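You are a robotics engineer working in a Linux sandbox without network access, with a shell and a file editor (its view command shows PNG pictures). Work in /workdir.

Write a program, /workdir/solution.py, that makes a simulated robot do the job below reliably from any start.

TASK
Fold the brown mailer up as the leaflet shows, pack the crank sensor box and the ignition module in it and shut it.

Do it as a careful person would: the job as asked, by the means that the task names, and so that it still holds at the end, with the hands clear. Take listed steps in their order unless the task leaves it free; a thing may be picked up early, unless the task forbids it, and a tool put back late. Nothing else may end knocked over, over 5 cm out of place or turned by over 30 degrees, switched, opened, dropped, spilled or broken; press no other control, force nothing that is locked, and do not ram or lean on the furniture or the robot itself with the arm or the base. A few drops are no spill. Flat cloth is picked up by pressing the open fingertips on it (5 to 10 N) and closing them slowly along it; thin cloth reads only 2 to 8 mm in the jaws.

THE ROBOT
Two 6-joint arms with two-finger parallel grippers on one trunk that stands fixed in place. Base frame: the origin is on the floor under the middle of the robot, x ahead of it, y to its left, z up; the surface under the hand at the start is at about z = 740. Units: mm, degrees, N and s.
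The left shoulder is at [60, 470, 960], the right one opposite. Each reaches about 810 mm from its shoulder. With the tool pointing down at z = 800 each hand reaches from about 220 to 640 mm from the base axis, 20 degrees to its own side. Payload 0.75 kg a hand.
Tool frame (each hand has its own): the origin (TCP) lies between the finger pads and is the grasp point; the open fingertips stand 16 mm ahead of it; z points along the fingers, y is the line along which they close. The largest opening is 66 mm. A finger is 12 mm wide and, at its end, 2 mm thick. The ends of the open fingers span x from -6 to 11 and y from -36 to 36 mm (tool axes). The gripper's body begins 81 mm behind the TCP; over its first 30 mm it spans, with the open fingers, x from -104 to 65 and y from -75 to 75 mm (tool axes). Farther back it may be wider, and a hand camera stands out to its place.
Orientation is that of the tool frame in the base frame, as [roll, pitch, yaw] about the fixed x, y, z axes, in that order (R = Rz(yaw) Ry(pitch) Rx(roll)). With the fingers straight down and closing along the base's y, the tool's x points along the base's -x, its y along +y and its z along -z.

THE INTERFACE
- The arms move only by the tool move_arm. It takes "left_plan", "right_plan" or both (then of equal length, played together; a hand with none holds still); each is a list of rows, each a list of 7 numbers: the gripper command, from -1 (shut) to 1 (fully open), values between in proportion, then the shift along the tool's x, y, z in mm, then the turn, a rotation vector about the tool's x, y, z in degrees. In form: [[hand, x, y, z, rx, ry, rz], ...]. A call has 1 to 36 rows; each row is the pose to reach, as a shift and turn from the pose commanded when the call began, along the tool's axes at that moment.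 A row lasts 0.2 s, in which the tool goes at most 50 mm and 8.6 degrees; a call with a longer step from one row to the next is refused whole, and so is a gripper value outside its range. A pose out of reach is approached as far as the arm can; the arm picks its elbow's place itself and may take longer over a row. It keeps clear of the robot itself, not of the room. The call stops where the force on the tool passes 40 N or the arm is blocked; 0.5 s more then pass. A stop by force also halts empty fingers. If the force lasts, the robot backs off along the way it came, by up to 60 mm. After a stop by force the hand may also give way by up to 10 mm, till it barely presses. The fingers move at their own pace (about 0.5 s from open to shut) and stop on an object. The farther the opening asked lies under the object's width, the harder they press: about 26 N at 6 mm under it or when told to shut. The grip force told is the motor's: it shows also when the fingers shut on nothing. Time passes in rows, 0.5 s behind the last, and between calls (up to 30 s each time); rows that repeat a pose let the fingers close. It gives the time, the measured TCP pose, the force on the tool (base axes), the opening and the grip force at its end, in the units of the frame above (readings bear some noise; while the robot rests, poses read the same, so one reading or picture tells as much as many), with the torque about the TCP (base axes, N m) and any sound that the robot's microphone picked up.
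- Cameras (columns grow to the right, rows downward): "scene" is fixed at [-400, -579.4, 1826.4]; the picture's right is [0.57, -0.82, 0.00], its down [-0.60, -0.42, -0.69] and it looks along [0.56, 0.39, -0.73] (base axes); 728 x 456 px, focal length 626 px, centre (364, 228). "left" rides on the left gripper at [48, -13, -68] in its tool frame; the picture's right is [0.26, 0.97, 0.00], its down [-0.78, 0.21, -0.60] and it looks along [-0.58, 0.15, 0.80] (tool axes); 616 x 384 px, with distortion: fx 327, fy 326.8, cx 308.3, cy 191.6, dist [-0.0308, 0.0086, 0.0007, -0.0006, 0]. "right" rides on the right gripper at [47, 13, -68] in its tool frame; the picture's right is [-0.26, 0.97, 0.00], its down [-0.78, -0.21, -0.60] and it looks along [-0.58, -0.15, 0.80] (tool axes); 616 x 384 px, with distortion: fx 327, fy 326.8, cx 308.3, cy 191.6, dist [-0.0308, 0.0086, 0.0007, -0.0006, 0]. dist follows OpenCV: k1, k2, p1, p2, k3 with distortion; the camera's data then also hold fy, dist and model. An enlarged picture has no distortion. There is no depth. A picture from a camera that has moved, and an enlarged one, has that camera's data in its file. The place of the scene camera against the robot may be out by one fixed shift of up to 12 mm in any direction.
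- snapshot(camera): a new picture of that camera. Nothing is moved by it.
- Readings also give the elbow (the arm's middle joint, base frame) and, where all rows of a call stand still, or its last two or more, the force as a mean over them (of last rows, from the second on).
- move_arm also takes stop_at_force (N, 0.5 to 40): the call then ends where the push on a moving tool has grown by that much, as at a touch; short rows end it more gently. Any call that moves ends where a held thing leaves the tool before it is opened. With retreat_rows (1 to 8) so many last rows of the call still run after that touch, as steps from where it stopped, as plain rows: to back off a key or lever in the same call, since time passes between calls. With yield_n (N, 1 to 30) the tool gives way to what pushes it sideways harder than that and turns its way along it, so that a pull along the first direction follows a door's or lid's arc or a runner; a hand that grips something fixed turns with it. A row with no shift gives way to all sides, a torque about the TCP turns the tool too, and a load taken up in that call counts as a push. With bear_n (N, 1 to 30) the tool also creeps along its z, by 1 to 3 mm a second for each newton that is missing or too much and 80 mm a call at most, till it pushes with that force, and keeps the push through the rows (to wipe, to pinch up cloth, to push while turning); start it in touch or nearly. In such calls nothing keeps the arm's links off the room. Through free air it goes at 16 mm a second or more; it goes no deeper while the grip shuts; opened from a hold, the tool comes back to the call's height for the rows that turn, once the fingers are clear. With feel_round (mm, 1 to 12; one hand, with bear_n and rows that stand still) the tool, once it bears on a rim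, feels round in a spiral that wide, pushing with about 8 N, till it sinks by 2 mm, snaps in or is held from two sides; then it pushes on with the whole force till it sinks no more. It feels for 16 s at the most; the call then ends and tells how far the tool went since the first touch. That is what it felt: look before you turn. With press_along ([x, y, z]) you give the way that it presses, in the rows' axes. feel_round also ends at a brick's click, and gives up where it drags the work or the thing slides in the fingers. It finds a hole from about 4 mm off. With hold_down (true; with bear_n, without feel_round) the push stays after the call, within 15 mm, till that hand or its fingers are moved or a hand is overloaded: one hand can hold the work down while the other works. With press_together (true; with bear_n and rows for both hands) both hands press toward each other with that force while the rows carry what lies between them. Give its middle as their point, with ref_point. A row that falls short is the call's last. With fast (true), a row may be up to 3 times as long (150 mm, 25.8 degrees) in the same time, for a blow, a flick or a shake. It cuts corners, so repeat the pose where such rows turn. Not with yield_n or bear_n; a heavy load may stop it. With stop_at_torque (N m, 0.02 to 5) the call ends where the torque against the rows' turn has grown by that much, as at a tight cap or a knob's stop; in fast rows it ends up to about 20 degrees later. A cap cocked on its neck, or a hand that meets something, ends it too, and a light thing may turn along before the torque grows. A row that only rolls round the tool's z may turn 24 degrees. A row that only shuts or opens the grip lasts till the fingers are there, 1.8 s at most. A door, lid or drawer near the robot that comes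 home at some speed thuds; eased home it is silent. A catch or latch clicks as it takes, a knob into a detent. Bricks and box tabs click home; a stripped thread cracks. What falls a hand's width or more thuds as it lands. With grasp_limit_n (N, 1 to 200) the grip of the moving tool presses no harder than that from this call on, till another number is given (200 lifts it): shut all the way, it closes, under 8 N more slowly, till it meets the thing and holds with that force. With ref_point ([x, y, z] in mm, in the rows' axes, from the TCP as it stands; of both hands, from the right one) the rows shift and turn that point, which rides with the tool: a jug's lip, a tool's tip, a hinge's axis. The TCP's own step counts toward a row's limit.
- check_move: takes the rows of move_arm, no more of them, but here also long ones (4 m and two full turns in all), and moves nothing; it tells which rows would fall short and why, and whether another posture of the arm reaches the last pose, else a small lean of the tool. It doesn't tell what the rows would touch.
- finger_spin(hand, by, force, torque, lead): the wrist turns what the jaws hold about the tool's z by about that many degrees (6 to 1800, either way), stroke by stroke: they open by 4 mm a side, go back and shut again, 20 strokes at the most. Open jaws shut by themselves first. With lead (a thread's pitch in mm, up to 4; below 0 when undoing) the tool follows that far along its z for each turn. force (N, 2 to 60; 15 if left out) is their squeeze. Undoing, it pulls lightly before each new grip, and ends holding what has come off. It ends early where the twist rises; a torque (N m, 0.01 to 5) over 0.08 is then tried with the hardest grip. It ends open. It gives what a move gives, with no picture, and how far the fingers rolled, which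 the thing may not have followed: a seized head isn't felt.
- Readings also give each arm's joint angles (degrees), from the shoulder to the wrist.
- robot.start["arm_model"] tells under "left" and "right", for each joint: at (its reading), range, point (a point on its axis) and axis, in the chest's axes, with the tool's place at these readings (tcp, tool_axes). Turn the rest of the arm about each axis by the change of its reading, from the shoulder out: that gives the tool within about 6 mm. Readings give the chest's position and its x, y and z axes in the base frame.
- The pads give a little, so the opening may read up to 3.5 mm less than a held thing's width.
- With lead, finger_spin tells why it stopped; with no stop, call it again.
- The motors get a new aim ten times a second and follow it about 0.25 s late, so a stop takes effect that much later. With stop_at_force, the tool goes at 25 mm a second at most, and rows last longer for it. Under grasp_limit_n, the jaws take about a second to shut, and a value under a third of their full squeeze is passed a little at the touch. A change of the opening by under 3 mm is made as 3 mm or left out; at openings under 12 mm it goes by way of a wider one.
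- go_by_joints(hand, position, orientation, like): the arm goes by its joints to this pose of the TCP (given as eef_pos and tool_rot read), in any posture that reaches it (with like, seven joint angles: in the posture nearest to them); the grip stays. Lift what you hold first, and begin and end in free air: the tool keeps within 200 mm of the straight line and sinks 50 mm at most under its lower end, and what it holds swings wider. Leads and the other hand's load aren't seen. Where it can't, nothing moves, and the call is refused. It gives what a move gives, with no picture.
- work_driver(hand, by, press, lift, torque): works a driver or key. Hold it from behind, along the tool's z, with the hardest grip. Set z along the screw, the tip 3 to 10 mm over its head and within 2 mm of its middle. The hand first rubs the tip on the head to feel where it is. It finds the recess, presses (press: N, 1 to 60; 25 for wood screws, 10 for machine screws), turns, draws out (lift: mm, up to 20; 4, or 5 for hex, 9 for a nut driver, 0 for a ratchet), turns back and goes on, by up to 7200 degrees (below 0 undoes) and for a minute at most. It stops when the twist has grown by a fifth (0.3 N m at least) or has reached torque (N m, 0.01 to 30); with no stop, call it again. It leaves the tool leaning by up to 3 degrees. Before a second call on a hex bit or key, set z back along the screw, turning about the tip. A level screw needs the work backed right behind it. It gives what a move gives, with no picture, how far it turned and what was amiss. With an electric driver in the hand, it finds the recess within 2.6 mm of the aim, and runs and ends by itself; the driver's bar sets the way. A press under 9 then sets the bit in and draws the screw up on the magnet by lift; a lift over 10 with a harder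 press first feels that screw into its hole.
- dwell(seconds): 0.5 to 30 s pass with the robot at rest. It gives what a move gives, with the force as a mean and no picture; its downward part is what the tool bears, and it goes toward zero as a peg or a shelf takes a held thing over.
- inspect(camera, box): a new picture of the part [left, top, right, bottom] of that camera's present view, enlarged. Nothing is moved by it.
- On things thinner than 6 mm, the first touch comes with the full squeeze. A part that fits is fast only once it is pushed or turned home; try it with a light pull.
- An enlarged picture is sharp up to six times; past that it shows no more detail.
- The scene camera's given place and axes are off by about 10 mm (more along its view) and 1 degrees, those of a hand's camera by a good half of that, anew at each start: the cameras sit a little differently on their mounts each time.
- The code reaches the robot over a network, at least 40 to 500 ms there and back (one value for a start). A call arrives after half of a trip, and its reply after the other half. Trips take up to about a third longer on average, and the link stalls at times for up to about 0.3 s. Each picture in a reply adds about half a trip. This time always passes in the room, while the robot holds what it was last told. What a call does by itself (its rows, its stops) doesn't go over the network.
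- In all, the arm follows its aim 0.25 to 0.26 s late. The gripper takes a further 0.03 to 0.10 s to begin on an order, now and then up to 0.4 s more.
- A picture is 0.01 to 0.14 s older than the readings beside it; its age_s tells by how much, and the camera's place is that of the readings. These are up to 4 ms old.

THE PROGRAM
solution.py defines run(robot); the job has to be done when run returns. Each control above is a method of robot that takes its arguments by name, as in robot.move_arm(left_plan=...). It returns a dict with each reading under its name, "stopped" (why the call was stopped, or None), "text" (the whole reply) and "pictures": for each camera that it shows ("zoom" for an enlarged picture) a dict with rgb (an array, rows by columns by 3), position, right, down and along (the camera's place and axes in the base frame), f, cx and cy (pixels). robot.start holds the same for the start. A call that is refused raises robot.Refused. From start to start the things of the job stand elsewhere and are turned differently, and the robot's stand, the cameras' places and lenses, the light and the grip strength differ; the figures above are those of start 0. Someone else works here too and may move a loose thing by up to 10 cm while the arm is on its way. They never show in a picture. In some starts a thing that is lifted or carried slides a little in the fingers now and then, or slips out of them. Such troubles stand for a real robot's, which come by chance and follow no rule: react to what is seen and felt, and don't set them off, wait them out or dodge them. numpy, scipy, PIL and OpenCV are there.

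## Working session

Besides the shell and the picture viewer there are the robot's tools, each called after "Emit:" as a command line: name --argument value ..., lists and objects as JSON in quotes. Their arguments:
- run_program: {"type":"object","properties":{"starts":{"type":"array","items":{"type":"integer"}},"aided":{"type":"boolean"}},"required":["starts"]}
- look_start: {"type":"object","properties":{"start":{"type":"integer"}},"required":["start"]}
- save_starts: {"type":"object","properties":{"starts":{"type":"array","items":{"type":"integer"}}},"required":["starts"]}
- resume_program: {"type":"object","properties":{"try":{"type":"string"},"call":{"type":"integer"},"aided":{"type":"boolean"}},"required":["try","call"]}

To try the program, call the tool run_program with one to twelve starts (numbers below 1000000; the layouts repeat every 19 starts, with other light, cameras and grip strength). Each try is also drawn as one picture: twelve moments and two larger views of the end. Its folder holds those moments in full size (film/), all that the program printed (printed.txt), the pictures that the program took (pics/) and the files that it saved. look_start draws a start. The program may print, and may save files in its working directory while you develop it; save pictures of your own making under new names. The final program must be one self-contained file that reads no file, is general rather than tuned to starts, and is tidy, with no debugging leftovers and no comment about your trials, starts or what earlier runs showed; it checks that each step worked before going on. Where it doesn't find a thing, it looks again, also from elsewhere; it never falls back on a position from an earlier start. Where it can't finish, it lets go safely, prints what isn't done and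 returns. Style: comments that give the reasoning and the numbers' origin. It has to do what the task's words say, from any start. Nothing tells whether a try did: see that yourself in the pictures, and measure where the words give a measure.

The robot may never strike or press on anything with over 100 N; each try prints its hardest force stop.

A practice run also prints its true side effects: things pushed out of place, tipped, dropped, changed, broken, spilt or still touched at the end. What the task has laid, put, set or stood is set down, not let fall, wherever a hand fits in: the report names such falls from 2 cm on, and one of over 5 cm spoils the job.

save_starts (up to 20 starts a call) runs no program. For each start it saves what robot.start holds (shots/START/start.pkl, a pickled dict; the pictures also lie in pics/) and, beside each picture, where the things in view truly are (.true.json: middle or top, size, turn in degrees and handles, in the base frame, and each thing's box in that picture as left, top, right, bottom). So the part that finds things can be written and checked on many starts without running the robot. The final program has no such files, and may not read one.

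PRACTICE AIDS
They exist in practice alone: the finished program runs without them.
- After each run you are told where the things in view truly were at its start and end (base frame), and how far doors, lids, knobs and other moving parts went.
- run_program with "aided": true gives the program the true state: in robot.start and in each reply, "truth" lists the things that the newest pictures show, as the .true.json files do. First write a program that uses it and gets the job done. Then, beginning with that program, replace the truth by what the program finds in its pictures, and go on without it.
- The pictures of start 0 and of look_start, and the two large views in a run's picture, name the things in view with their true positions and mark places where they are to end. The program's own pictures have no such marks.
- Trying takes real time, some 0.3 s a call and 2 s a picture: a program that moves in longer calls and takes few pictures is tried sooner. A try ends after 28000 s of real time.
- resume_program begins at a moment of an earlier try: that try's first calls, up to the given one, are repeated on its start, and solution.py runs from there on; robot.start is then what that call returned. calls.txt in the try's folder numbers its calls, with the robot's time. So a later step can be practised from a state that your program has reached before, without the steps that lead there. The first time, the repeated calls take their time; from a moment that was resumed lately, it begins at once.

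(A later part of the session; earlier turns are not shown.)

View /tmp/m.png

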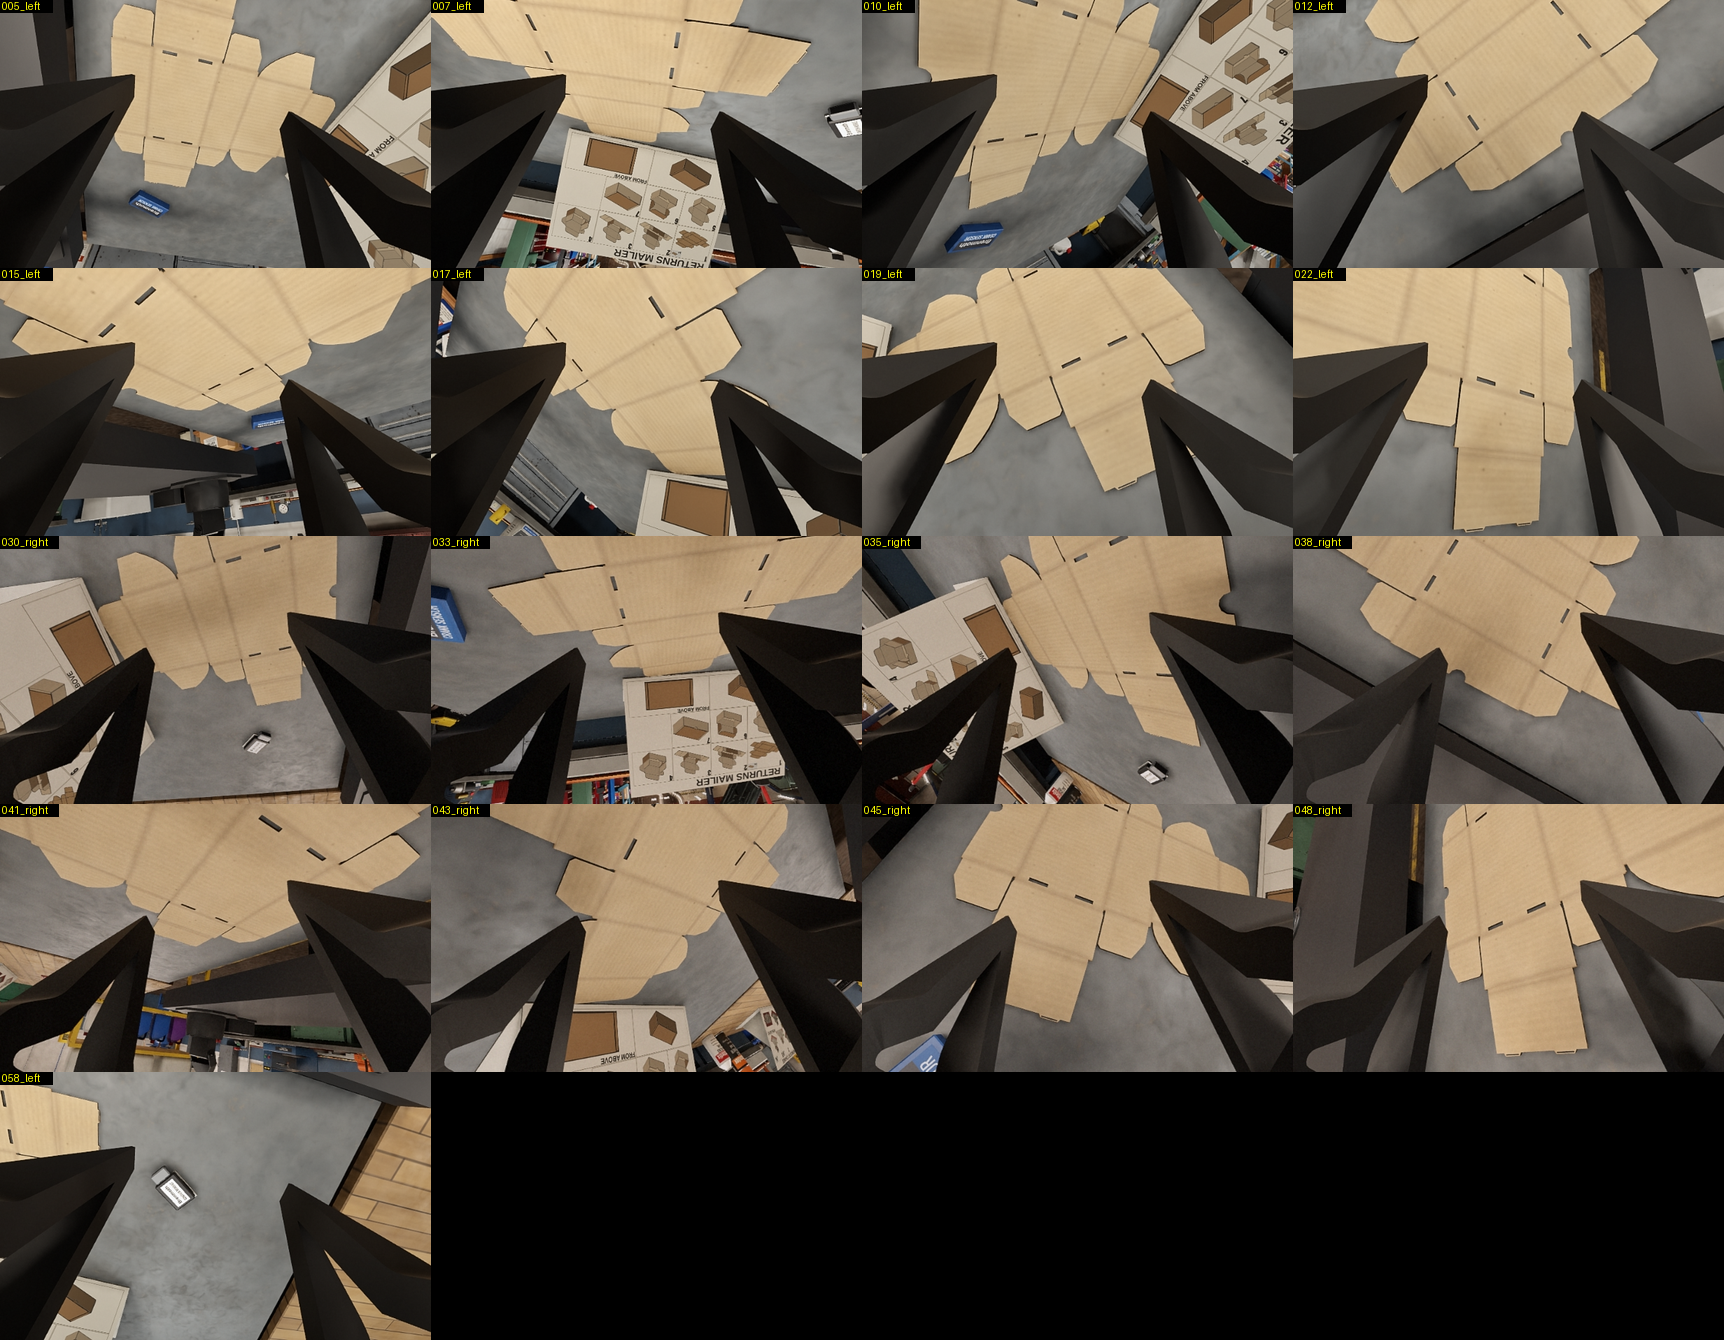

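Emit:
run_program --starts '[12]' --aided true

```text
start 12: the program ran to its end; ended at 607 s after 365 calls; force stops 0; side effects: pk box is still touched; picture: runs/052_start12/film.png
truly, at the start (base frame, mm): brown mailer middle [349.0, -58.0, 741.0], turned -87.0 degrees; crank sensor box middle [336.0, -364.0, 749.0], turned 153.0 degrees; brown mailer inside top [353.0, -57.0, 743.0], turned -87.0 degrees; ignition module middle [399.0, 300.0, 748.0], turned -128.0 degrees; brown mailer left wall top middle [340.0, 102.0, 742.0], turned to -0.0 degrees (shut 90.0, open 0.0); brown mailer left outer wall middle [342.0, 67.0, 742.0], turned to -0.0 degrees (shut 90.0, open 0.0); brown mailer left inner wall middle [338.0, 136.0, 742.0], turned to -0.0 degrees (shut 90.0, open 0.0); brown mailer left front ear middle [259.0, 51.0, 742.0], turned to -0.0 degrees (shut 90.0, open 0.0); brown mailer left back ear middle [427.0, 60.0, 741.0], turned to 0.0 degrees (shut 90.0, open 0.0); brown mailer front wall middle [264.0, -62.0, 741.0], turned to 0.0 degrees (shut 90.0, open 0.0); brown mailer back wall middle [434.0, -53.0, 741.0], turned to -0.0 degrees (shut 90.0, open 0.0); brown mailer left lid wing middle [513.0, 57.0, 741.0], turned to 0.0 degrees (shut 90.0, open 0.0); brown mailer right inner wall middle [359.0, -252.0, 741.0], turned to -0.0 degrees (shut 90.0, open 0.0); brown mailer right wall top middle [358.0, -217.0, 741.0], turned to -0.0 degrees (shut 90.0, open 0.0); brown mailer right outer wall middle [356.0, -183.0, 741.0], turned to -0.0 degrees (shut 90.0, open 0.0); brown mailer right front ear middle [271.0, -176.0, 741.0], turned to -0.0 degrees (shut 90.0, open 0.0)
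truly, at the end (base frame, mm): brown mailer middle [407.0, 1.0, 741.0], turned -90.0 degrees; crank sensor box middle [534.0, -363.0, 749.0], turned 165.0 degrees; brown mailer inside top [411.0, 1.0, 743.0], turned -90.0 degrees; ignition module middle [532.0, 363.0, 748.0], turned -165.0 degrees; brown mailer left front ear middle [375.0, 91.0, 773.0], turned to 89.4 degrees (shut 90.0, open 0.0); brown mailer front wall middle [351.0, 1.0, 773.0], turned to 85.7 degrees (shut 90.0, open 0.0); brown mailer left back ear middle [439.0, 90.0, 772.0], turned to 90.5 degrees (shut 90.0, open 0.0); brown mailer back wall middle [462.0, 0.0, 773.0], turned to 88.1 degrees (shut 90.0, open 0.0); brown mailer left outer wall middle [408.0, 126.0, 742.0], turned to 0.0 degrees (shut 90.0, open 0.0); brown mailer left wall top middle [408.0, 161.0, 742.0], turned to 0.4 degrees (shut 90.0, open 0.0); brown mailer lid middle [466.0, 0.0, 857.0], turned to -0.5 degrees (shut 90.0, open 0.0); brown mailer right lid wing middle [465.0, -105.0, 857.0], turned to 0.2 degrees (shut 90.0, open 0.0); brown mailer right front ear middle [374.0, -88.0, 773.0], turned to 91.6 degrees (shut 90.0, open 0.0); brown mailer left lid wing middle [466.0, 105.0, 857.0], turned to 0.1 degrees (shut 90.0, open 0.0); brown mailer right back ear middle [438.0, -89.0, 772.0], turned to 90.4 degrees (shut 90.0, open 0.0); brown mailer left inner wall middle [409.0, 195.0, 742.0], turned to 0.1 degrees (shut 90.0, open 0.0)
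truly, parts that move: brown mailer left wall top turns from 90 (shut) to 0 (open) degrees: -0 at the start, -0.2 to 0.8 on the way, 0.4 at the end; brown mailer left outer wall turns from 90 (shut) to 0 (open) degrees: -0 at the start, -0.1 to 0.8 on the way, 0 at the end; brown mailer left inner wall turns from 90 (shut) to 0 (open) degrees: -0 at the start, -0 to 0.2 on the way, 0.1 at the end; brown mailer left front ear turns from 90 (shut) to 0 (open) degrees: -0 at the start, -27.8 to 157.4 on the way, 89.4 at the end; brown mailer left back ear turns from 90 (shut) to 0 (open) degrees: 0 at the start, -37.6 to 156.6 on the way, 90.5 at the end; brown mailer front wall turns from 90 (shut) to 0 (open) degrees: 0 at the start, 0 to 148.5 on the way, 85.7 at the end; brown mailer back wall turns from 90 (shut) to 0 (open) degrees: -0 at the start, -0 to 150.7 on the way, 88.1 at the end; brown mailer left lid wing turns from 90 (shut) to 0 (open) degrees: 0 at the start, 0 to 0.1 on the way, 0.1 at the end
Not done: could not curl the right side
```

```bash
cd /workdir; cut -c1-170 $(ls -d runs/* | tail -1)/log.txt
```

```text
CAL 2.2 [237, 193, 201, 130, 142, 162, 154, 122, 198, 180, 194, 136, 161, 162, 154, 129] [351.1 -57.9   3.2] true [349.  -58.    3.1] L [ 0.1  0.1 -0.3  0.  -0.7  1.9  2.
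park ignition module (call 47, t=62)
  [50] ignition module ([399.0, 300.0, 748.0], -128.0, 0)
  [53] ignition module ([399.0, 300.0, 748.0], -128.0, 0)
  [69] ignition module ([532.0, 363.0, 748.0], -165.0, 0)
park crank sensor box (call 70, t=89)
  [73] crank sensor box ([336.0, -364.0, 749.0], 153.0, 0)
  [76] crank sensor box ([336.0, -364.0, 749.0], 153.0, 0)
  [93] crank sensor box ([534.0, -363.0, 749.0], 165.0, 0)
  [97] moved [ 0.   5.7 -0.6]  
slide (call 97, t=120)
  [109] moved [ 0.9 43.1 -2. ]  
slide (call 109, t=137)
  [123] moved [-3.   5.5 -0.6]  
lift the wing (call 123, t=155)
  [132] moved [ 0.   0.  -0.1]  
  [145] moved [1.  1.5 0.1]  RLW=21
crease the front wall (call 145, t=188)
  [155] moved [ 0.2 -0.5  0.2]  
  [170] moved [-2.   0.1 -1.1]  FW=25
raise the back wall (call 170, t=231)
  [177] moved [-0.   0.1  0.1]  
  [189] moved [-2.1 -0.7 -0.9]  BW=56
  [195] moved [ 0.3 -0.   0.2]  
slide (call 195, t=275)
  [207] moved [61.7  2.1  0.9]  
fold the back wall (call 207, t=292)
  [215] moved [0. 0. 0.]  BW=52
  [230] moved [-0.1 -0.   0.3]  BW=89 LBE=-19 RBE=-19
fold the front wall (call 230, t=336)
  [246] moved [ 0.2  0.3 -0.1]  FW=88 LFE=-12 RFE=-12
flatten the wing (call 246, t=370)
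  [257] moved [0. 0. 0.]  RLW=0
fold the right front ear (call 257, t=393)
  [271] moved [0.9 0.3 0.3]  FW=85 RFE=92
fold the right back ear (call 271, t=424)
  [286] moved [-1.   0.2 -0.6]  RBE=90
fold the left front ear (call 286, t=457)
  [297] moved [ 1.  -0.1 -0. ]  
  [310] moved [1. 0. 0.]  LFE=92
fold the left back ear (call 310, t=503)
  [322] moved [-1. -0.  0.]  LFE=89 LBE=90
curl the right side (call 322, t=532)
  [332] moved [0.1 0.6 0.2]  
  [344] moved [-0.1  0.8 -0.2]  
curl the right side AGAIN (call 344, t=568)
  [356] moved [0. 0. 0.]  
curl the right side AGAIN (call 356, t=589)
  [365] moved [0. 0. 0.]  
FAILED could not curl the right side
END calls 365 t 606.3 cpu 6 FW=86 BW=88 LFE=89 LBE=90 RFE=92 RBE=90
```

```bash
cd /workdir; ls; wc -l src/* dev/*
```

```text
build.py
dev
lg.sh
log.txt
mk.sh
mont.py
pics
runs
shots
solution.py
src
start0
   183 src/a_base.py
   225 src/b_rig.py
   116 src/c_mailer.py
   166 src/d_vision.py
    84 src/e_survey.py
   427 src/f_steps.py
   110 src/g_items.py
   123 src/h_run.py
    17 dev/a2.py
    31 dev/a3.py
    12 dev/a4.py
    19 dev/a5.py
    43 dev/clear.py
    98 dev/ctl.py
    60 dev/design.py
    66 dev/dry.py
   146 dev/dry2.py
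    18 dev/e1.py
    23 dev/e10.py
    32 dev/e11.py
    23 dev/e12.py
    26 dev/e13.py
     2 dev/e14.py
     9 dev/e15.py
     4 dev/e16.py
    14 dev/e17.py
     4 dev/e18.py
     4 dev/e19.py
    23 dev/e2.py
     4 dev/e20.py
     5 dev/e21.py
     4 dev/e22.py
     5 dev/e23.py
     5 dev/e24.py
     4 dev/e25.py
    20 dev/e3.py
    20 dev/e4.py
    26 dev/e5.py
    21 dev/e6.py
    31 dev/e7.py
    27 dev/e8.py
    35 dev/e9.py
     5 dev/env.py
    50 dev/flat.py
   110 dev/hooks.py
    23 dev/kin.py
    98 dev/lib0.py
    23 dev/model.py
     9 dev/mv.py
   339 dev/ops.py
    10 dev/rect.py
   562 dev/sol_050.py
    40 dev/t_cal.py
    42 dev/t_cal2.py
    42 dev/t_cal3.py
    10 dev/tr.py
  3678 total
```

```bash
cd /workdir; cat src/a_base.py src/b_rig.py src/c_mailer.py
```

```text
"""Fold a roll-end mailer, pack the crank sensor box and the ignition module, and shut it.

The leaflet's order is kept: front and back wall, ears, side walls (rolled in till their tabs click),
then packing, tuck flap and wings, and the lid. One hand holds the card down while the other folds.
A crease springs back by about two fifths, so whatever has to stand by itself is bent well past its
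place. The arms are first calibrated against the flat blank; after that the hand cameras measure the
mailer's place and its fold angles between the steps, and a step that fell short is done again.

Units are mm, degrees, N and s. Most poses are given in the mailer's frame: origin on the table under
the middle of its floor, x toward the lid, y to the left, z up. "side" is +1 for left, -1 for right.
"""
import re
from functools import partial
from typing import NamedTuple

import cv2
import numpy as np
from scipy.ndimage import map_coordinates
from scipy.optimize import least_squares
from scipy.spatial.transform import Rotation

TABLE = 740.0  # height of the table top, from the robot's description
SIDES = (1, -1)
TRIES = 3  # for each step


class Failed(Exception):
    """A step could not be done."""


class Blocked(Failed):
    """A hand met something or could not reach; the step may be tried again."""


# ---------------------------------------------------------------------------------------- geometry

def vec(*values):
    return np.array(values, float)


X, Y, UP, ZERO = vec(1, 0, 0), vec(0, 1, 0), vec(0, 0, 1), vec(0, 0, 0)
norm = np.linalg.norm
ramp = np.interp


def sin_cos(angle):
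    return np.sin(np.radians(angle)), np.cos(np.radians(angle))


def atan(y, x):
    return np.degrees(np.arctan2(y, x))


def wrap(angle, period=360):
    return (angle + period / 2) % period - period / 2


def rx(angle):
    s, c = sin_cos(angle)
    return np.array([[1, 0, 0], [0, c, -s], [0, s, c]])


def ry(angle):
    s, c = sin_cos(angle)
    return np.array([[c, 0, s], [0, 1, 0], [-s, 0, c]])


def rz(angle):
    s, c = sin_cos(angle)
    return np.array([[c, -s, 0], [s, c, 0], [0, 0, 1]])


def from_rotvec(turn):
    return cv2.Rodrigues(np.radians(turn))[0]


def to_rotvec(rot):
    return Rotation.from_matrix(rot).as_rotvec(degrees=True)


def about(centre, rot, point):
    return centre + rot @ (point - centre)


def aim(heading, pitch, spin=0):
    """Tool axes with the fingers heading that way, `pitch` below level. Without spin the jaws close
    sideways and the camera hangs underneath."""
    return rz(heading) @ ry(pitch + 90) @ rz(spin)


class Pose(NamedTuple):
    """The point between the fingertips, the tool's axes, the jaws' gap and the force that the hand is
    to exert. None keeps the present value."""
    tip: np.ndarray = None
    rot: np.ndarray = None
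    gap: float = None
    push: np.ndarray = None

    def moved(self, shift):
        return self._replace(tip=self.tip + shift)

    def pushing(self, force):
        return self._replace(push=force)

    def finger(self, toward):
        """The tip of the finger that lies on the `toward` side."""
        jaw = self.rot[:, 1]
        return self.tip + jaw * np.sign(jaw @ toward) * (self.gap / 2 + 0.3)


def finger_at(point, rot, gap, toward, push=None):
    """The pose that puts the tip of the finger on the `toward` side at `point`."""
    return Pose(point - Pose(ZERO, rot, gap).finger(toward), rot, gap, push)


def blend(a, b, share):
    return Pose(a.tip + share * (b.tip - a.tip), a.rot @ from_rotvec(share * to_rotvec(a.rot.T @ b.rot)),
                a.gap + share * (b.gap - a.gap), a.push + share * (b.push - a.push))


def steps_between(a, b, step, turn):
    return max(1, int(np.ceil(max(norm(b.tip - a.tip) / step, norm(to_rotvec(a.rot.T @ b.rot)) / turn))))


# -------------------------------------------------------------------------------------- kinematics
# Links and joint ranges are those of robot.start["arm_model"]; its fixed third joint is left out.

LOWEST = vec(-175, -104, 2, -175, -105, -175)
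HIGHEST = vec(175, 70, 178, 175, 126, 175)
UPPER_ARM, FOREARM, HAND = vec(60, 0, 300), 300.0, 199.7
FLANGE = ry(90)
TIP = vec(3.3, 0, 16)  # middle of the fingertips' end edges, in the tool frame
OPEN = 66.0


def shoulder(side):
    return vec(60, 470 * side, 960)


def chain(side, q):
    """TCP, tool axes, and each joint's place and axis."""
    yawed = rz(-side * q[0])
    upper = yawed @ ry(q[1])
    fore = upper @ ry(q[2] - 90)
    rolled = fore @ rx(-side * q[3])
    bent = rolled @ ry(q[4])
    base = shoulder(side)
    elbow = base + upper @ UPPER_ARM
    wrist = elbow + FOREARM * fore[:, 0]
    places = np.array([base, base, elbow, wrist, wrist, wrist])
    axes = np.array([-side * UP, yawed[:, 1], yawed[:, 1], -side * fore[:, 0], rolled[:, 1], -side * bent[:, 0]])
    return wrist + HAND * bent[:, 0], bent @ rx(-side * q[5]) @ FLANGE, places, axes


def solve_joints(side, tcp, rot, near):
    """Joint angles for a tool pose, with the wrist posture nearest to `near`; None beyond reach."""
    wrist = tcp - HAND * rot[:, 2] - shoulder(side)
    span, upper = norm(wrist), norm(UPPER_ARM)
    if span > upper + FOREARM - 0.5:
        return None
    crank = atan(UPPER_ARM[0], UPPER_ARM[2])
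    at_shoulder = np.degrees(np.arccos((upper ** 2 + span ** 2 - FOREARM ** 2) / (2 * upper * span)))
    at_elbow = np.degrees(np.arccos((upper ** 2 + FOREARM ** 2 - span ** 2) / (2 * upper * FOREARM)))
    yaw = atan(wrist[1], wrist[0])
    lean, bend = atan(norm(wrist[:2]), wrist[2]) - at_shoulder - crank, 180 - at_elbow + crank
    m = (rz(yaw) @ ry(lean + bend - 90)).T @ rot @ FLANGE.T
    roll, pitch, spin = atan(m[1, 0], -m[2, 0]), atan(norm(m[1:, 0]), m[0, 0]), atan(m[0, 1], m[0, 2])
    options = [vec(-side * yaw, lean, bend, -side * wrap(roll + flip), sign * pitch, -side * wrap(spin + flip))
               for flip, sign in ((0, 1), (180, -1))]
    return min(options, key=lambda q: np.abs(q - near).sum())


def joint_torques(side, q, push):
    """N m at each joint from the arm's own weight, and from a force exerted at the fingertips."""
    tcp, rot, places, axes = chain(side, q)

    def moments(point, force):
        return (np.cross(point - places, force) * axes).sum(1) / 1000

    links = ((0.8, (places[1] + places[2]) / 2 + 30 * UP, 2), (0.7, (places[2] + places[3]) / 2, 3),
             (0.85, places[3] + rot @ vec(-10, 0, 85), 6))  # kg, centre, number of joints that carry it
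    weight = sum(moments(centre, -9.81 * kg * UP) * (np.arange(6) < carried) for kg, centre, carried in links)
    return weight, moments(tcp + rot @ TIP, push)


# ------------------------------------------------------------------------------------------ motion
# The servos act as springs with friction, so each command is led by what the joint will give way.
# The figures are fitted to the difference between commanded and read joint angles.

SAG = vec(0, 0.16, 0.16, 1.0, 0.5, 0)  # degrees per N m of the arm's weight
SOFTNESS = vec(0.5, 0.2, 0.22, 1.25, 0.6, 2.0)  # degrees per N m of a push
FRICTION = vec(0.26, 0.6, 0.4, 0.1, 0.1, 0.35)  # degrees by which a moving joint trails
USUAL_POSTURE = vec(50, 10, 90, 0, 60, 0)
MAX_ROWS, ROW_STEP, ROW_TURN = 36, 49, 8.5  # just inside move_arm's limits


class Arm:
    """One arm. Its methods take and give poses in the mailer's frame; `goal` is in the base frame."""

    def __init__(self, rig, side):
        self.rig, self.side = rig, side
        self.name = "left" if side > 0 else "right"
        self.errors = np.zeros(12)  # joint offsets, then shift and turn of the camera on its mount
        tcp, rot = self.read_tool()
        position, axes = camera_pose(rig.reply["pictures"][self.name])
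        self.mount = rot.T @ (position - tcp), rot.T @ axes
        self.goal = Pose(gap=self.gap)
        self.trail = []  # the way that the hand came since its last jump
        self.hold = None  # the function by which it is holding the card down
        self.take_over(1.0)

    @property
    def other(self):
        return self.rig.arms[-self.side]

    @property
    def gap(self):
        return self.rig.reply[self.name + "_gripper_width"]

    @property
    def aimed(self):
        return self.rig.mailer.to_local(self.goal)

    @property
    def actual(self):
        return self.rig.mailer.to_local(self.true_pose(self.read_joints()))

    def read_tool(self):
        reply = self.rig.reply
        return (vec(*reply[self.name + "_eef_pos"]),
                Rotation.from_euler("xyz", reply[self.name + "_tool_rot"], degrees=True).as_matrix())

    def read_joints(self, tool=None):
        """The tool's pose is read more finely than the joints, so these are solved from it."""
        rough = np.delete(vec(*self.rig.reply[self.name + "_joint angles"]), 2)
        fine = solve_joints(self.side, *(tool or self.read_tool()), rough)
        return rough if fine is None else fine

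    def true_pose(self, q):
        tcp, rot = chain(self.side, q + self.errors[:6])[:2]
        return Pose(tcp + rot @ TIP, rot, self.gap, ZERO)

    def joints_for(self, pose, near=USUAL_POSTURE):
        """What the motors must read for a pose in the base frame; None if the arm cannot take it."""
        q = solve_joints(self.side, pose.tip - pose.rot @ TIP, pose.rot, near)
        if q is None or np.any(q < LOWEST) or np.any(q > HIGHEST):
            return None
        return q - self.errors[:6]

    def reaches(self, pose):
        return self.joints_for(self.rig.mailer.to_base(pose)) is not None

    def take_over(self, sagged):
        """Carry on from where the arm is; `sagged` is the share of its sag that it has gone through."""
        self.q = self.read_joints()
        self.goal = self.true_pose(self.q)._replace(gap=self.goal.gap)
        self.lead, self.trim, self.windup = np.zeros(6), np.zeros(6), np.zeros(6)
        weight = joint_torques(self.side, self.q, ZERO)[0]
        self.command = Pose(*chain(self.side, self.q - sagged * SAG * weight)[:2], self.goal.gap, ZERO)

    def command_for(self, pose):
        """Advance the servo model to this pose, and give the TCP command that brings the hand there."""
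        q = self.joints_for(pose, self.q)
        weight, load = joint_torques(self.side, q, pose.push)
        travel, windup = q - self.q, SOFTNESS * load
        # Friction opposes the motion, or the growing push in a joint that stands still.
        urge = travel + (windup - self.windup) * np.exp(-np.abs(travel) / 0.1)
        self.lead = np.clip(self.lead + 4 * urge, -FRICTION, FRICTION)
        self.q, self.windup, self.goal = q, windup, pose
        return Pose(*chain(self.side, q - SAG * weight + self.lead + windup + self.trim)[:2], pose.gap, ZERO)

    def jump(self, pose):
        """Go through free air by the joints; the jaws stay as they are."""
        goal = self.rig.mailer.to_base(pose._replace(gap=self.goal.gap, push=ZERO))
        q = self.joints_for(goal)
        if q is None:
            raise Blocked(f"the {self.name} hand cannot reach")
        tcp, rot = chain(self.side, q - SAG * joint_torques(self.side, q, ZERO)[0])[:2]
        self.rig.call("go_by_joints", hand=self.name, position=tcp.tolist(), like=np.insert(q, 2, 0).tolist(),
                      orientation=Rotation.from_matrix(rot).as_euler("xyz", degrees=True).tolist())
        if self.rig.reply["stopped"]:
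            self.rig.recover([self])
            raise Blocked(f"the {self.name} hand was stopped on its way")
        self.q, self.goal, self.trail = q, goal, [goal]
        self.command = Pose(tcp, rot, goal.gap, ZERO)
        self.lead = np.clip(q - self.read_joints(), -FRICTION, FRICTION)
        self.trim, self.windup = np.zeros(6), np.zeros(6)

    def go(self, *poses, **how):
        self.rig.go({self: poses}, **how)

    def shift(self, by, **how):
        self.go(Pose(self.aimed.tip + by), **how)

    def grip(self, gap, hold=2, **how):
        """The jaws run ahead of the arm, so where that matters they get a call of their own."""
        self.go(Pose(gap=gap), hold=hold, **how)

    def settle(self, tolerance=1.0):
        """In free air: take out what the servo model missed."""
        for _ in range(3):
            if norm(self.actual.tip - self.aimed.tip) < tolerance:
                return
            miss = self.q - self.read_joints()
            off = np.abs(miss) > vec(0.05, 0.05, 0.07, 0.15, 0.15, 0.5)  # each about 0.5 mm at the tips
            already_led = np.sign(miss) * self.lead > 0.9 * FRICTION
            self.trim = np.clip(self.trim + 0.8 * miss * off * already_led, -1, 1)
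            self.lead = np.where(off, np.sign(miss) * FRICTION, self.lead)
            self.go(Pose(), hold=1)

    def retrace(self):
        """Back out the way that the hand came, which is known to be free."""
        way = [self.rig.mailer.to_local(pose.pushing(ZERO)) for pose in self.trail[::-1]]
        if way:
            self.go(*way)
            self.trail = self.trail[:1]

    def look(self):
        picture = self.rig.call("snapshot", camera=self.name)["pictures"][self.name]
        return View(self, picture)


class Rig:
    """Both arms, the latest readings and what is known of the mailer."""

    def __init__(self, robot):
        self.robot, self.reply = robot, robot.start
        self.mailer = Mailer()
        self.arms = {side: Arm(self, side) for side in SIDES}
        self.left, self.right = self.arms[1], self.arms[-1]
        self.clicks = 0
        self.room = None  # how far ahead the table is known to be free: the leaflet stands beyond the flat blank

    def call(self, control, **arguments):
        try:
            reply = getattr(self.robot, control)(**arguments)
        except self.robot.Refused as refusal:
            raise Blocked(f"{control} was refused: {refusal}") from None
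        if "left_eef_pos" in reply:
            self.reply = reply
        self.clicks += str(reply.get("heard", "")).count("click")
        dev_call(self, control, arguments, reply)  #DEV
        return reply

    def wait(self, seconds):
        self.call("dwell", seconds=seconds)

    def go(self, plans, step=25, turn=6, hold=0, **options):
        """Move one hand or both through lists of poses, by at most `step` and `turn` a row."""
        paths = {arm: [arm.goal] for arm in plans}
        corners = {arm: [] for arm in plans}
        for poses in zip(*plans.values()):
            for arm, pose in zip(plans, poses):
                given = self.mailer.to_base(pose)
                corners[arm].append(Pose(*(old if new is None else new for new, old in zip(given, paths[arm][-1]))))
            count = max(steps_between(paths[arm][-1], corners[arm][-1], step, turn) for arm in plans)
            for arm, path in paths.items():
                path += [blend(path[-1], corners[arm][-1], (i + 1) / count) for i in range(count)]
        for arm, path in paths.items():
            q = arm.q
            for pose in path[1:]:
                q = arm.joints_for(pose, q)
                if q is None:
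                    raise Blocked(f"the {arm.name} hand cannot reach")
        self.follow({arm: path[1:] + path[-1:] * hold for arm, path in paths.items()}, options)

    def follow(self, paths, options):
        arms = list(paths)
        ahead = list(zip(*paths.values()))
        while ahead:
            rows, ends = {arm: [] for arm in arms}, []
            for poses in ahead:
                targets = {arm: arm.command_for(pose) for arm, pose in zip(arms, poses)}
                starts = {arm: (rows[arm] or [arm.command])[-1] for arm in arms}
                count = max(steps_between(starts[arm], targets[arm], ROW_STEP, ROW_TURN) for arm in arms)
                for arm in arms:
                    rows[arm] += [blend(starts[arm], targets[arm], (i + 1) / count) for i in range(count)]
                ends.append(len(rows[arms[0]]))
                if ends[-1] > MAX_ROWS - 6 or any(norm(to_rotvec(arm.command.rot.T @ targets[arm].rot)) > 150
                                                  for arm in arms):
                    break
            plans = {}
            for arm in arms:
                tcp, rot = arm.command[:2]
                plans[arm.name + "_plan"] = [
                    [float(np.clip(2 * row.gap / OPEN - 1, -1, 1)), *(rot.T @ (row.tip - tcp)).tolist(),
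                     *to_rotvec(rot.T @ row.rot).tolist()] for row in rows[arm]]
            stopped = self.call("move_arm", **plans, **options)["stopped"]
            row = re.search(r"row (\d+)", stopped or "")
            done = int(np.searchsorted(ends, int(row.group(1)))) if row else len(ends)
            for index, arm in enumerate(arms):
                arm.command = rows[arm][-1]
                arm.trail += [poses[index] for poses in ahead[:done]]
            ahead = ahead[done:]
            if stopped:
                self.recover(arms)
                # Card that springs out from between the jaws counts as a lost load, but does no harm.
                if "held thing" not in stopped:
                    raise Blocked(stopped)

    def recover(self, moving):
        """A stop cancels both hands' commands, so a hand that was holding the card must press again."""
        pushes = {arm: arm.goal.push for arm in self.arms.values()}
        for arm, push in pushes.items():
            arm.take_over(0.0 if push.any() else 0.5)
        for arm, push in pushes.items():
            if arm not in moving and push.any():
                self.follow({arm: [arm.goal.pushing(push / 2), arm.goal.pushing(push)]}, {})


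# ------------------------------------------------------------------------------------- the mailer
# Its cut was measured in calibrated pictures of the flat blank. Corners are (x, y) while it lies flat.

CARD = 3.0  # thickness
PRESSED_CARD = 2.5  # the height read where a fingertip pad presses on it with 12 N
FRONT_HINGE, BACK_HINGE = vec(-54, 0, 1.5), vec(54, 0, 1.5)
EAR_HINGE_Y, WING_HINGE_Y, SIDE_HINGE_Y = 89.8, 82.0, 93.3
RIM = 64.5  # height of the creases along the top of the walls
LID_HINGE, LID_LENGTH = vec(54, 0, RIM), 104.6


class Panel(NamedTuple):
    parent: object
    hinge: np.ndarray  # a point on its crease
    out: np.ndarray  # from the crease toward its free edge
    corners: np.ndarray


def cut_panels():
    def mirrored(half):
        return half + [(x, -y) for x, y in half[::-1]]

    def panel(parent, hinge, out, corners, scale=(1, 1)):
        return Panel(parent, hinge, out, np.array(corners, float) * scale)

    panels = {
        "floor": panel(None, ZERO, X, mirrored([(-54, 93.3), (54, 93.3)])),
        "front": panel("floor", -54 * X, -X, mirrored([(-54, 89.8), (-117, 89.8), (-117, 10), (-110, 7), (-107, 1)])),
        "back": panel("floor", 54 * X, X, mirrored([(54, 89.8), (117, 89.8)])),
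        "lid": panel("back", 117 * X, X, mirrored([(117, 82), (221.6, 82)])),
        "tuck": panel("lid", 221.6 * X, X, mirrored([(221.6, 77.5), (259, 77.5), (268, 75), (275, 68), (277.6, 59)]))}
    ear = [(57, 89.8), (115.3, 89.8), (114, 115), (100, 139), (61, 139), (57, 135)]
    wing = [(120, 82), (214, 82), (197, 135.5), (165, 135.5), (147, 123), (132, 109), (124, 97)]
    outer = [(-55.4, 93.3), (55.4, 93.3), (55.4, 156.3), (-55.4, 156.3)]
    top = [(-51.5, 156.3), (51.5, 156.3), (51.5, 162.9), (-51.5, 162.9)]
    inner = [(51.5, 162.9), (48.7, 223.3), (39, 223.3), (36.5, 226.5), (20, 226.5), (17.5, 223.3)]
    inner += [(-x, y) for x, y in inner[::-1]]
    for side in SIDES:
        out = side * Y
        panels["front ear", side] = panel("front", EAR_HINGE_Y * out, out, ear, (-1, side))
        panels["back ear", side] = panel("back", EAR_HINGE_Y * out, out, ear, (1, side))
        panels["wing", side] = panel("lid", WING_HINGE_Y * out, out, wing, (1, side))
        panels["outer", side] = panel("floor", SIDE_HINGE_Y * out, out, outer, (1, side))
        panels["top", side] = panel(("outer", side), 156.3 * out, out, top, (1, side))
        panels["inner", side] = panel(("top", side), 162.9 * out, out, inner, (1, side))
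    return panels


PANELS = cut_panels()


def rim_samples(name, spacing=4.0):
    """Points along a panel's edges in the flat blank, with their outward normals."""
    corners = PANELS[name].corners
    turning = np.sign(cv2.contourArea(corners.astype(np.float32), True))
    points, normals = [], []
    for a, b in zip(corners, np.roll(corners, -1, 0)):
        length = norm(b - a)
        along = (b - a) / length
        count = int((length - 4) / spacing)  # corners are rounded: keep 2 mm off them
        for i in range(count if length >= 9 else 0):
            points.append((*(a + along * (2 + (i + 0.5) / count * (length - 4))), 0))
            normals.append((along[1] * turning, -along[0] * turning, 0))
    return np.reshape(points, (-1, 3)), np.reshape(normals, (-1, 3))


def flat_outline():
    """The samples of the flat blank's outer edge: those with no other panel just beyond them."""
    points, normals = map(np.vstack, zip(*map(rim_samples, PANELS)))
    outer = [all(cv2.pointPolygonTest(panel.corners.astype(np.float32), tuple(beyond[:2]), False) < 0
                 for panel in PANELS.values()) for beyond in points + 4 * normals]
    return points[outer] + CARD * UP, normals[outer]


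class Mailer:
    """Where the mailer stands, and how far each panel is folded."""

    def __init__(self):
        self.place = vec(0, 0, 0)  # x, y and yaw in the base frame
        self.angles = dict.fromkeys(PANELS, 0.0)

    @property
    def origin(self):
        return vec(*self.place[:2], TABLE)

    @property
    def axes(self):
        return rz(self.place[2])

    def outline(self):
        """Points round the blank as it lies flat, in the base frame."""
        return self.origin + flat_outline()[0] @ self.axes.T

    def to_base(self, pose):
        tip, rot, gap, push = pose
        axes = self.axes
        return Pose(None if tip is None else self.origin + axes @ tip, None if rot is None else axes @ rot, gap,
                    None if push is None else axes @ push)

    def to_local(self, pose):
        back = self.axes.T
        return Pose(back @ (pose.tip - self.origin), back @ pose.rot, pose.gap,
                    None if pose.push is None else back @ pose.push)


def placings(place, angles):
    """For each panel, the rotation and shift that take its flat points into the base frame."""
    result = {"floor": (rz(place[2]), vec(place[0], place[1], TABLE + CARD / 2))}
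    for name, panel in PANELS.items():
        if panel.parent:
            rot, shift = result[panel.parent]
            fold = from_rotvec(np.cross(panel.out, UP) * angles[name])
            result[name] = rot @ fold, shift + rot @ (panel.hinge - fold @ panel.hinge)
    return result
```

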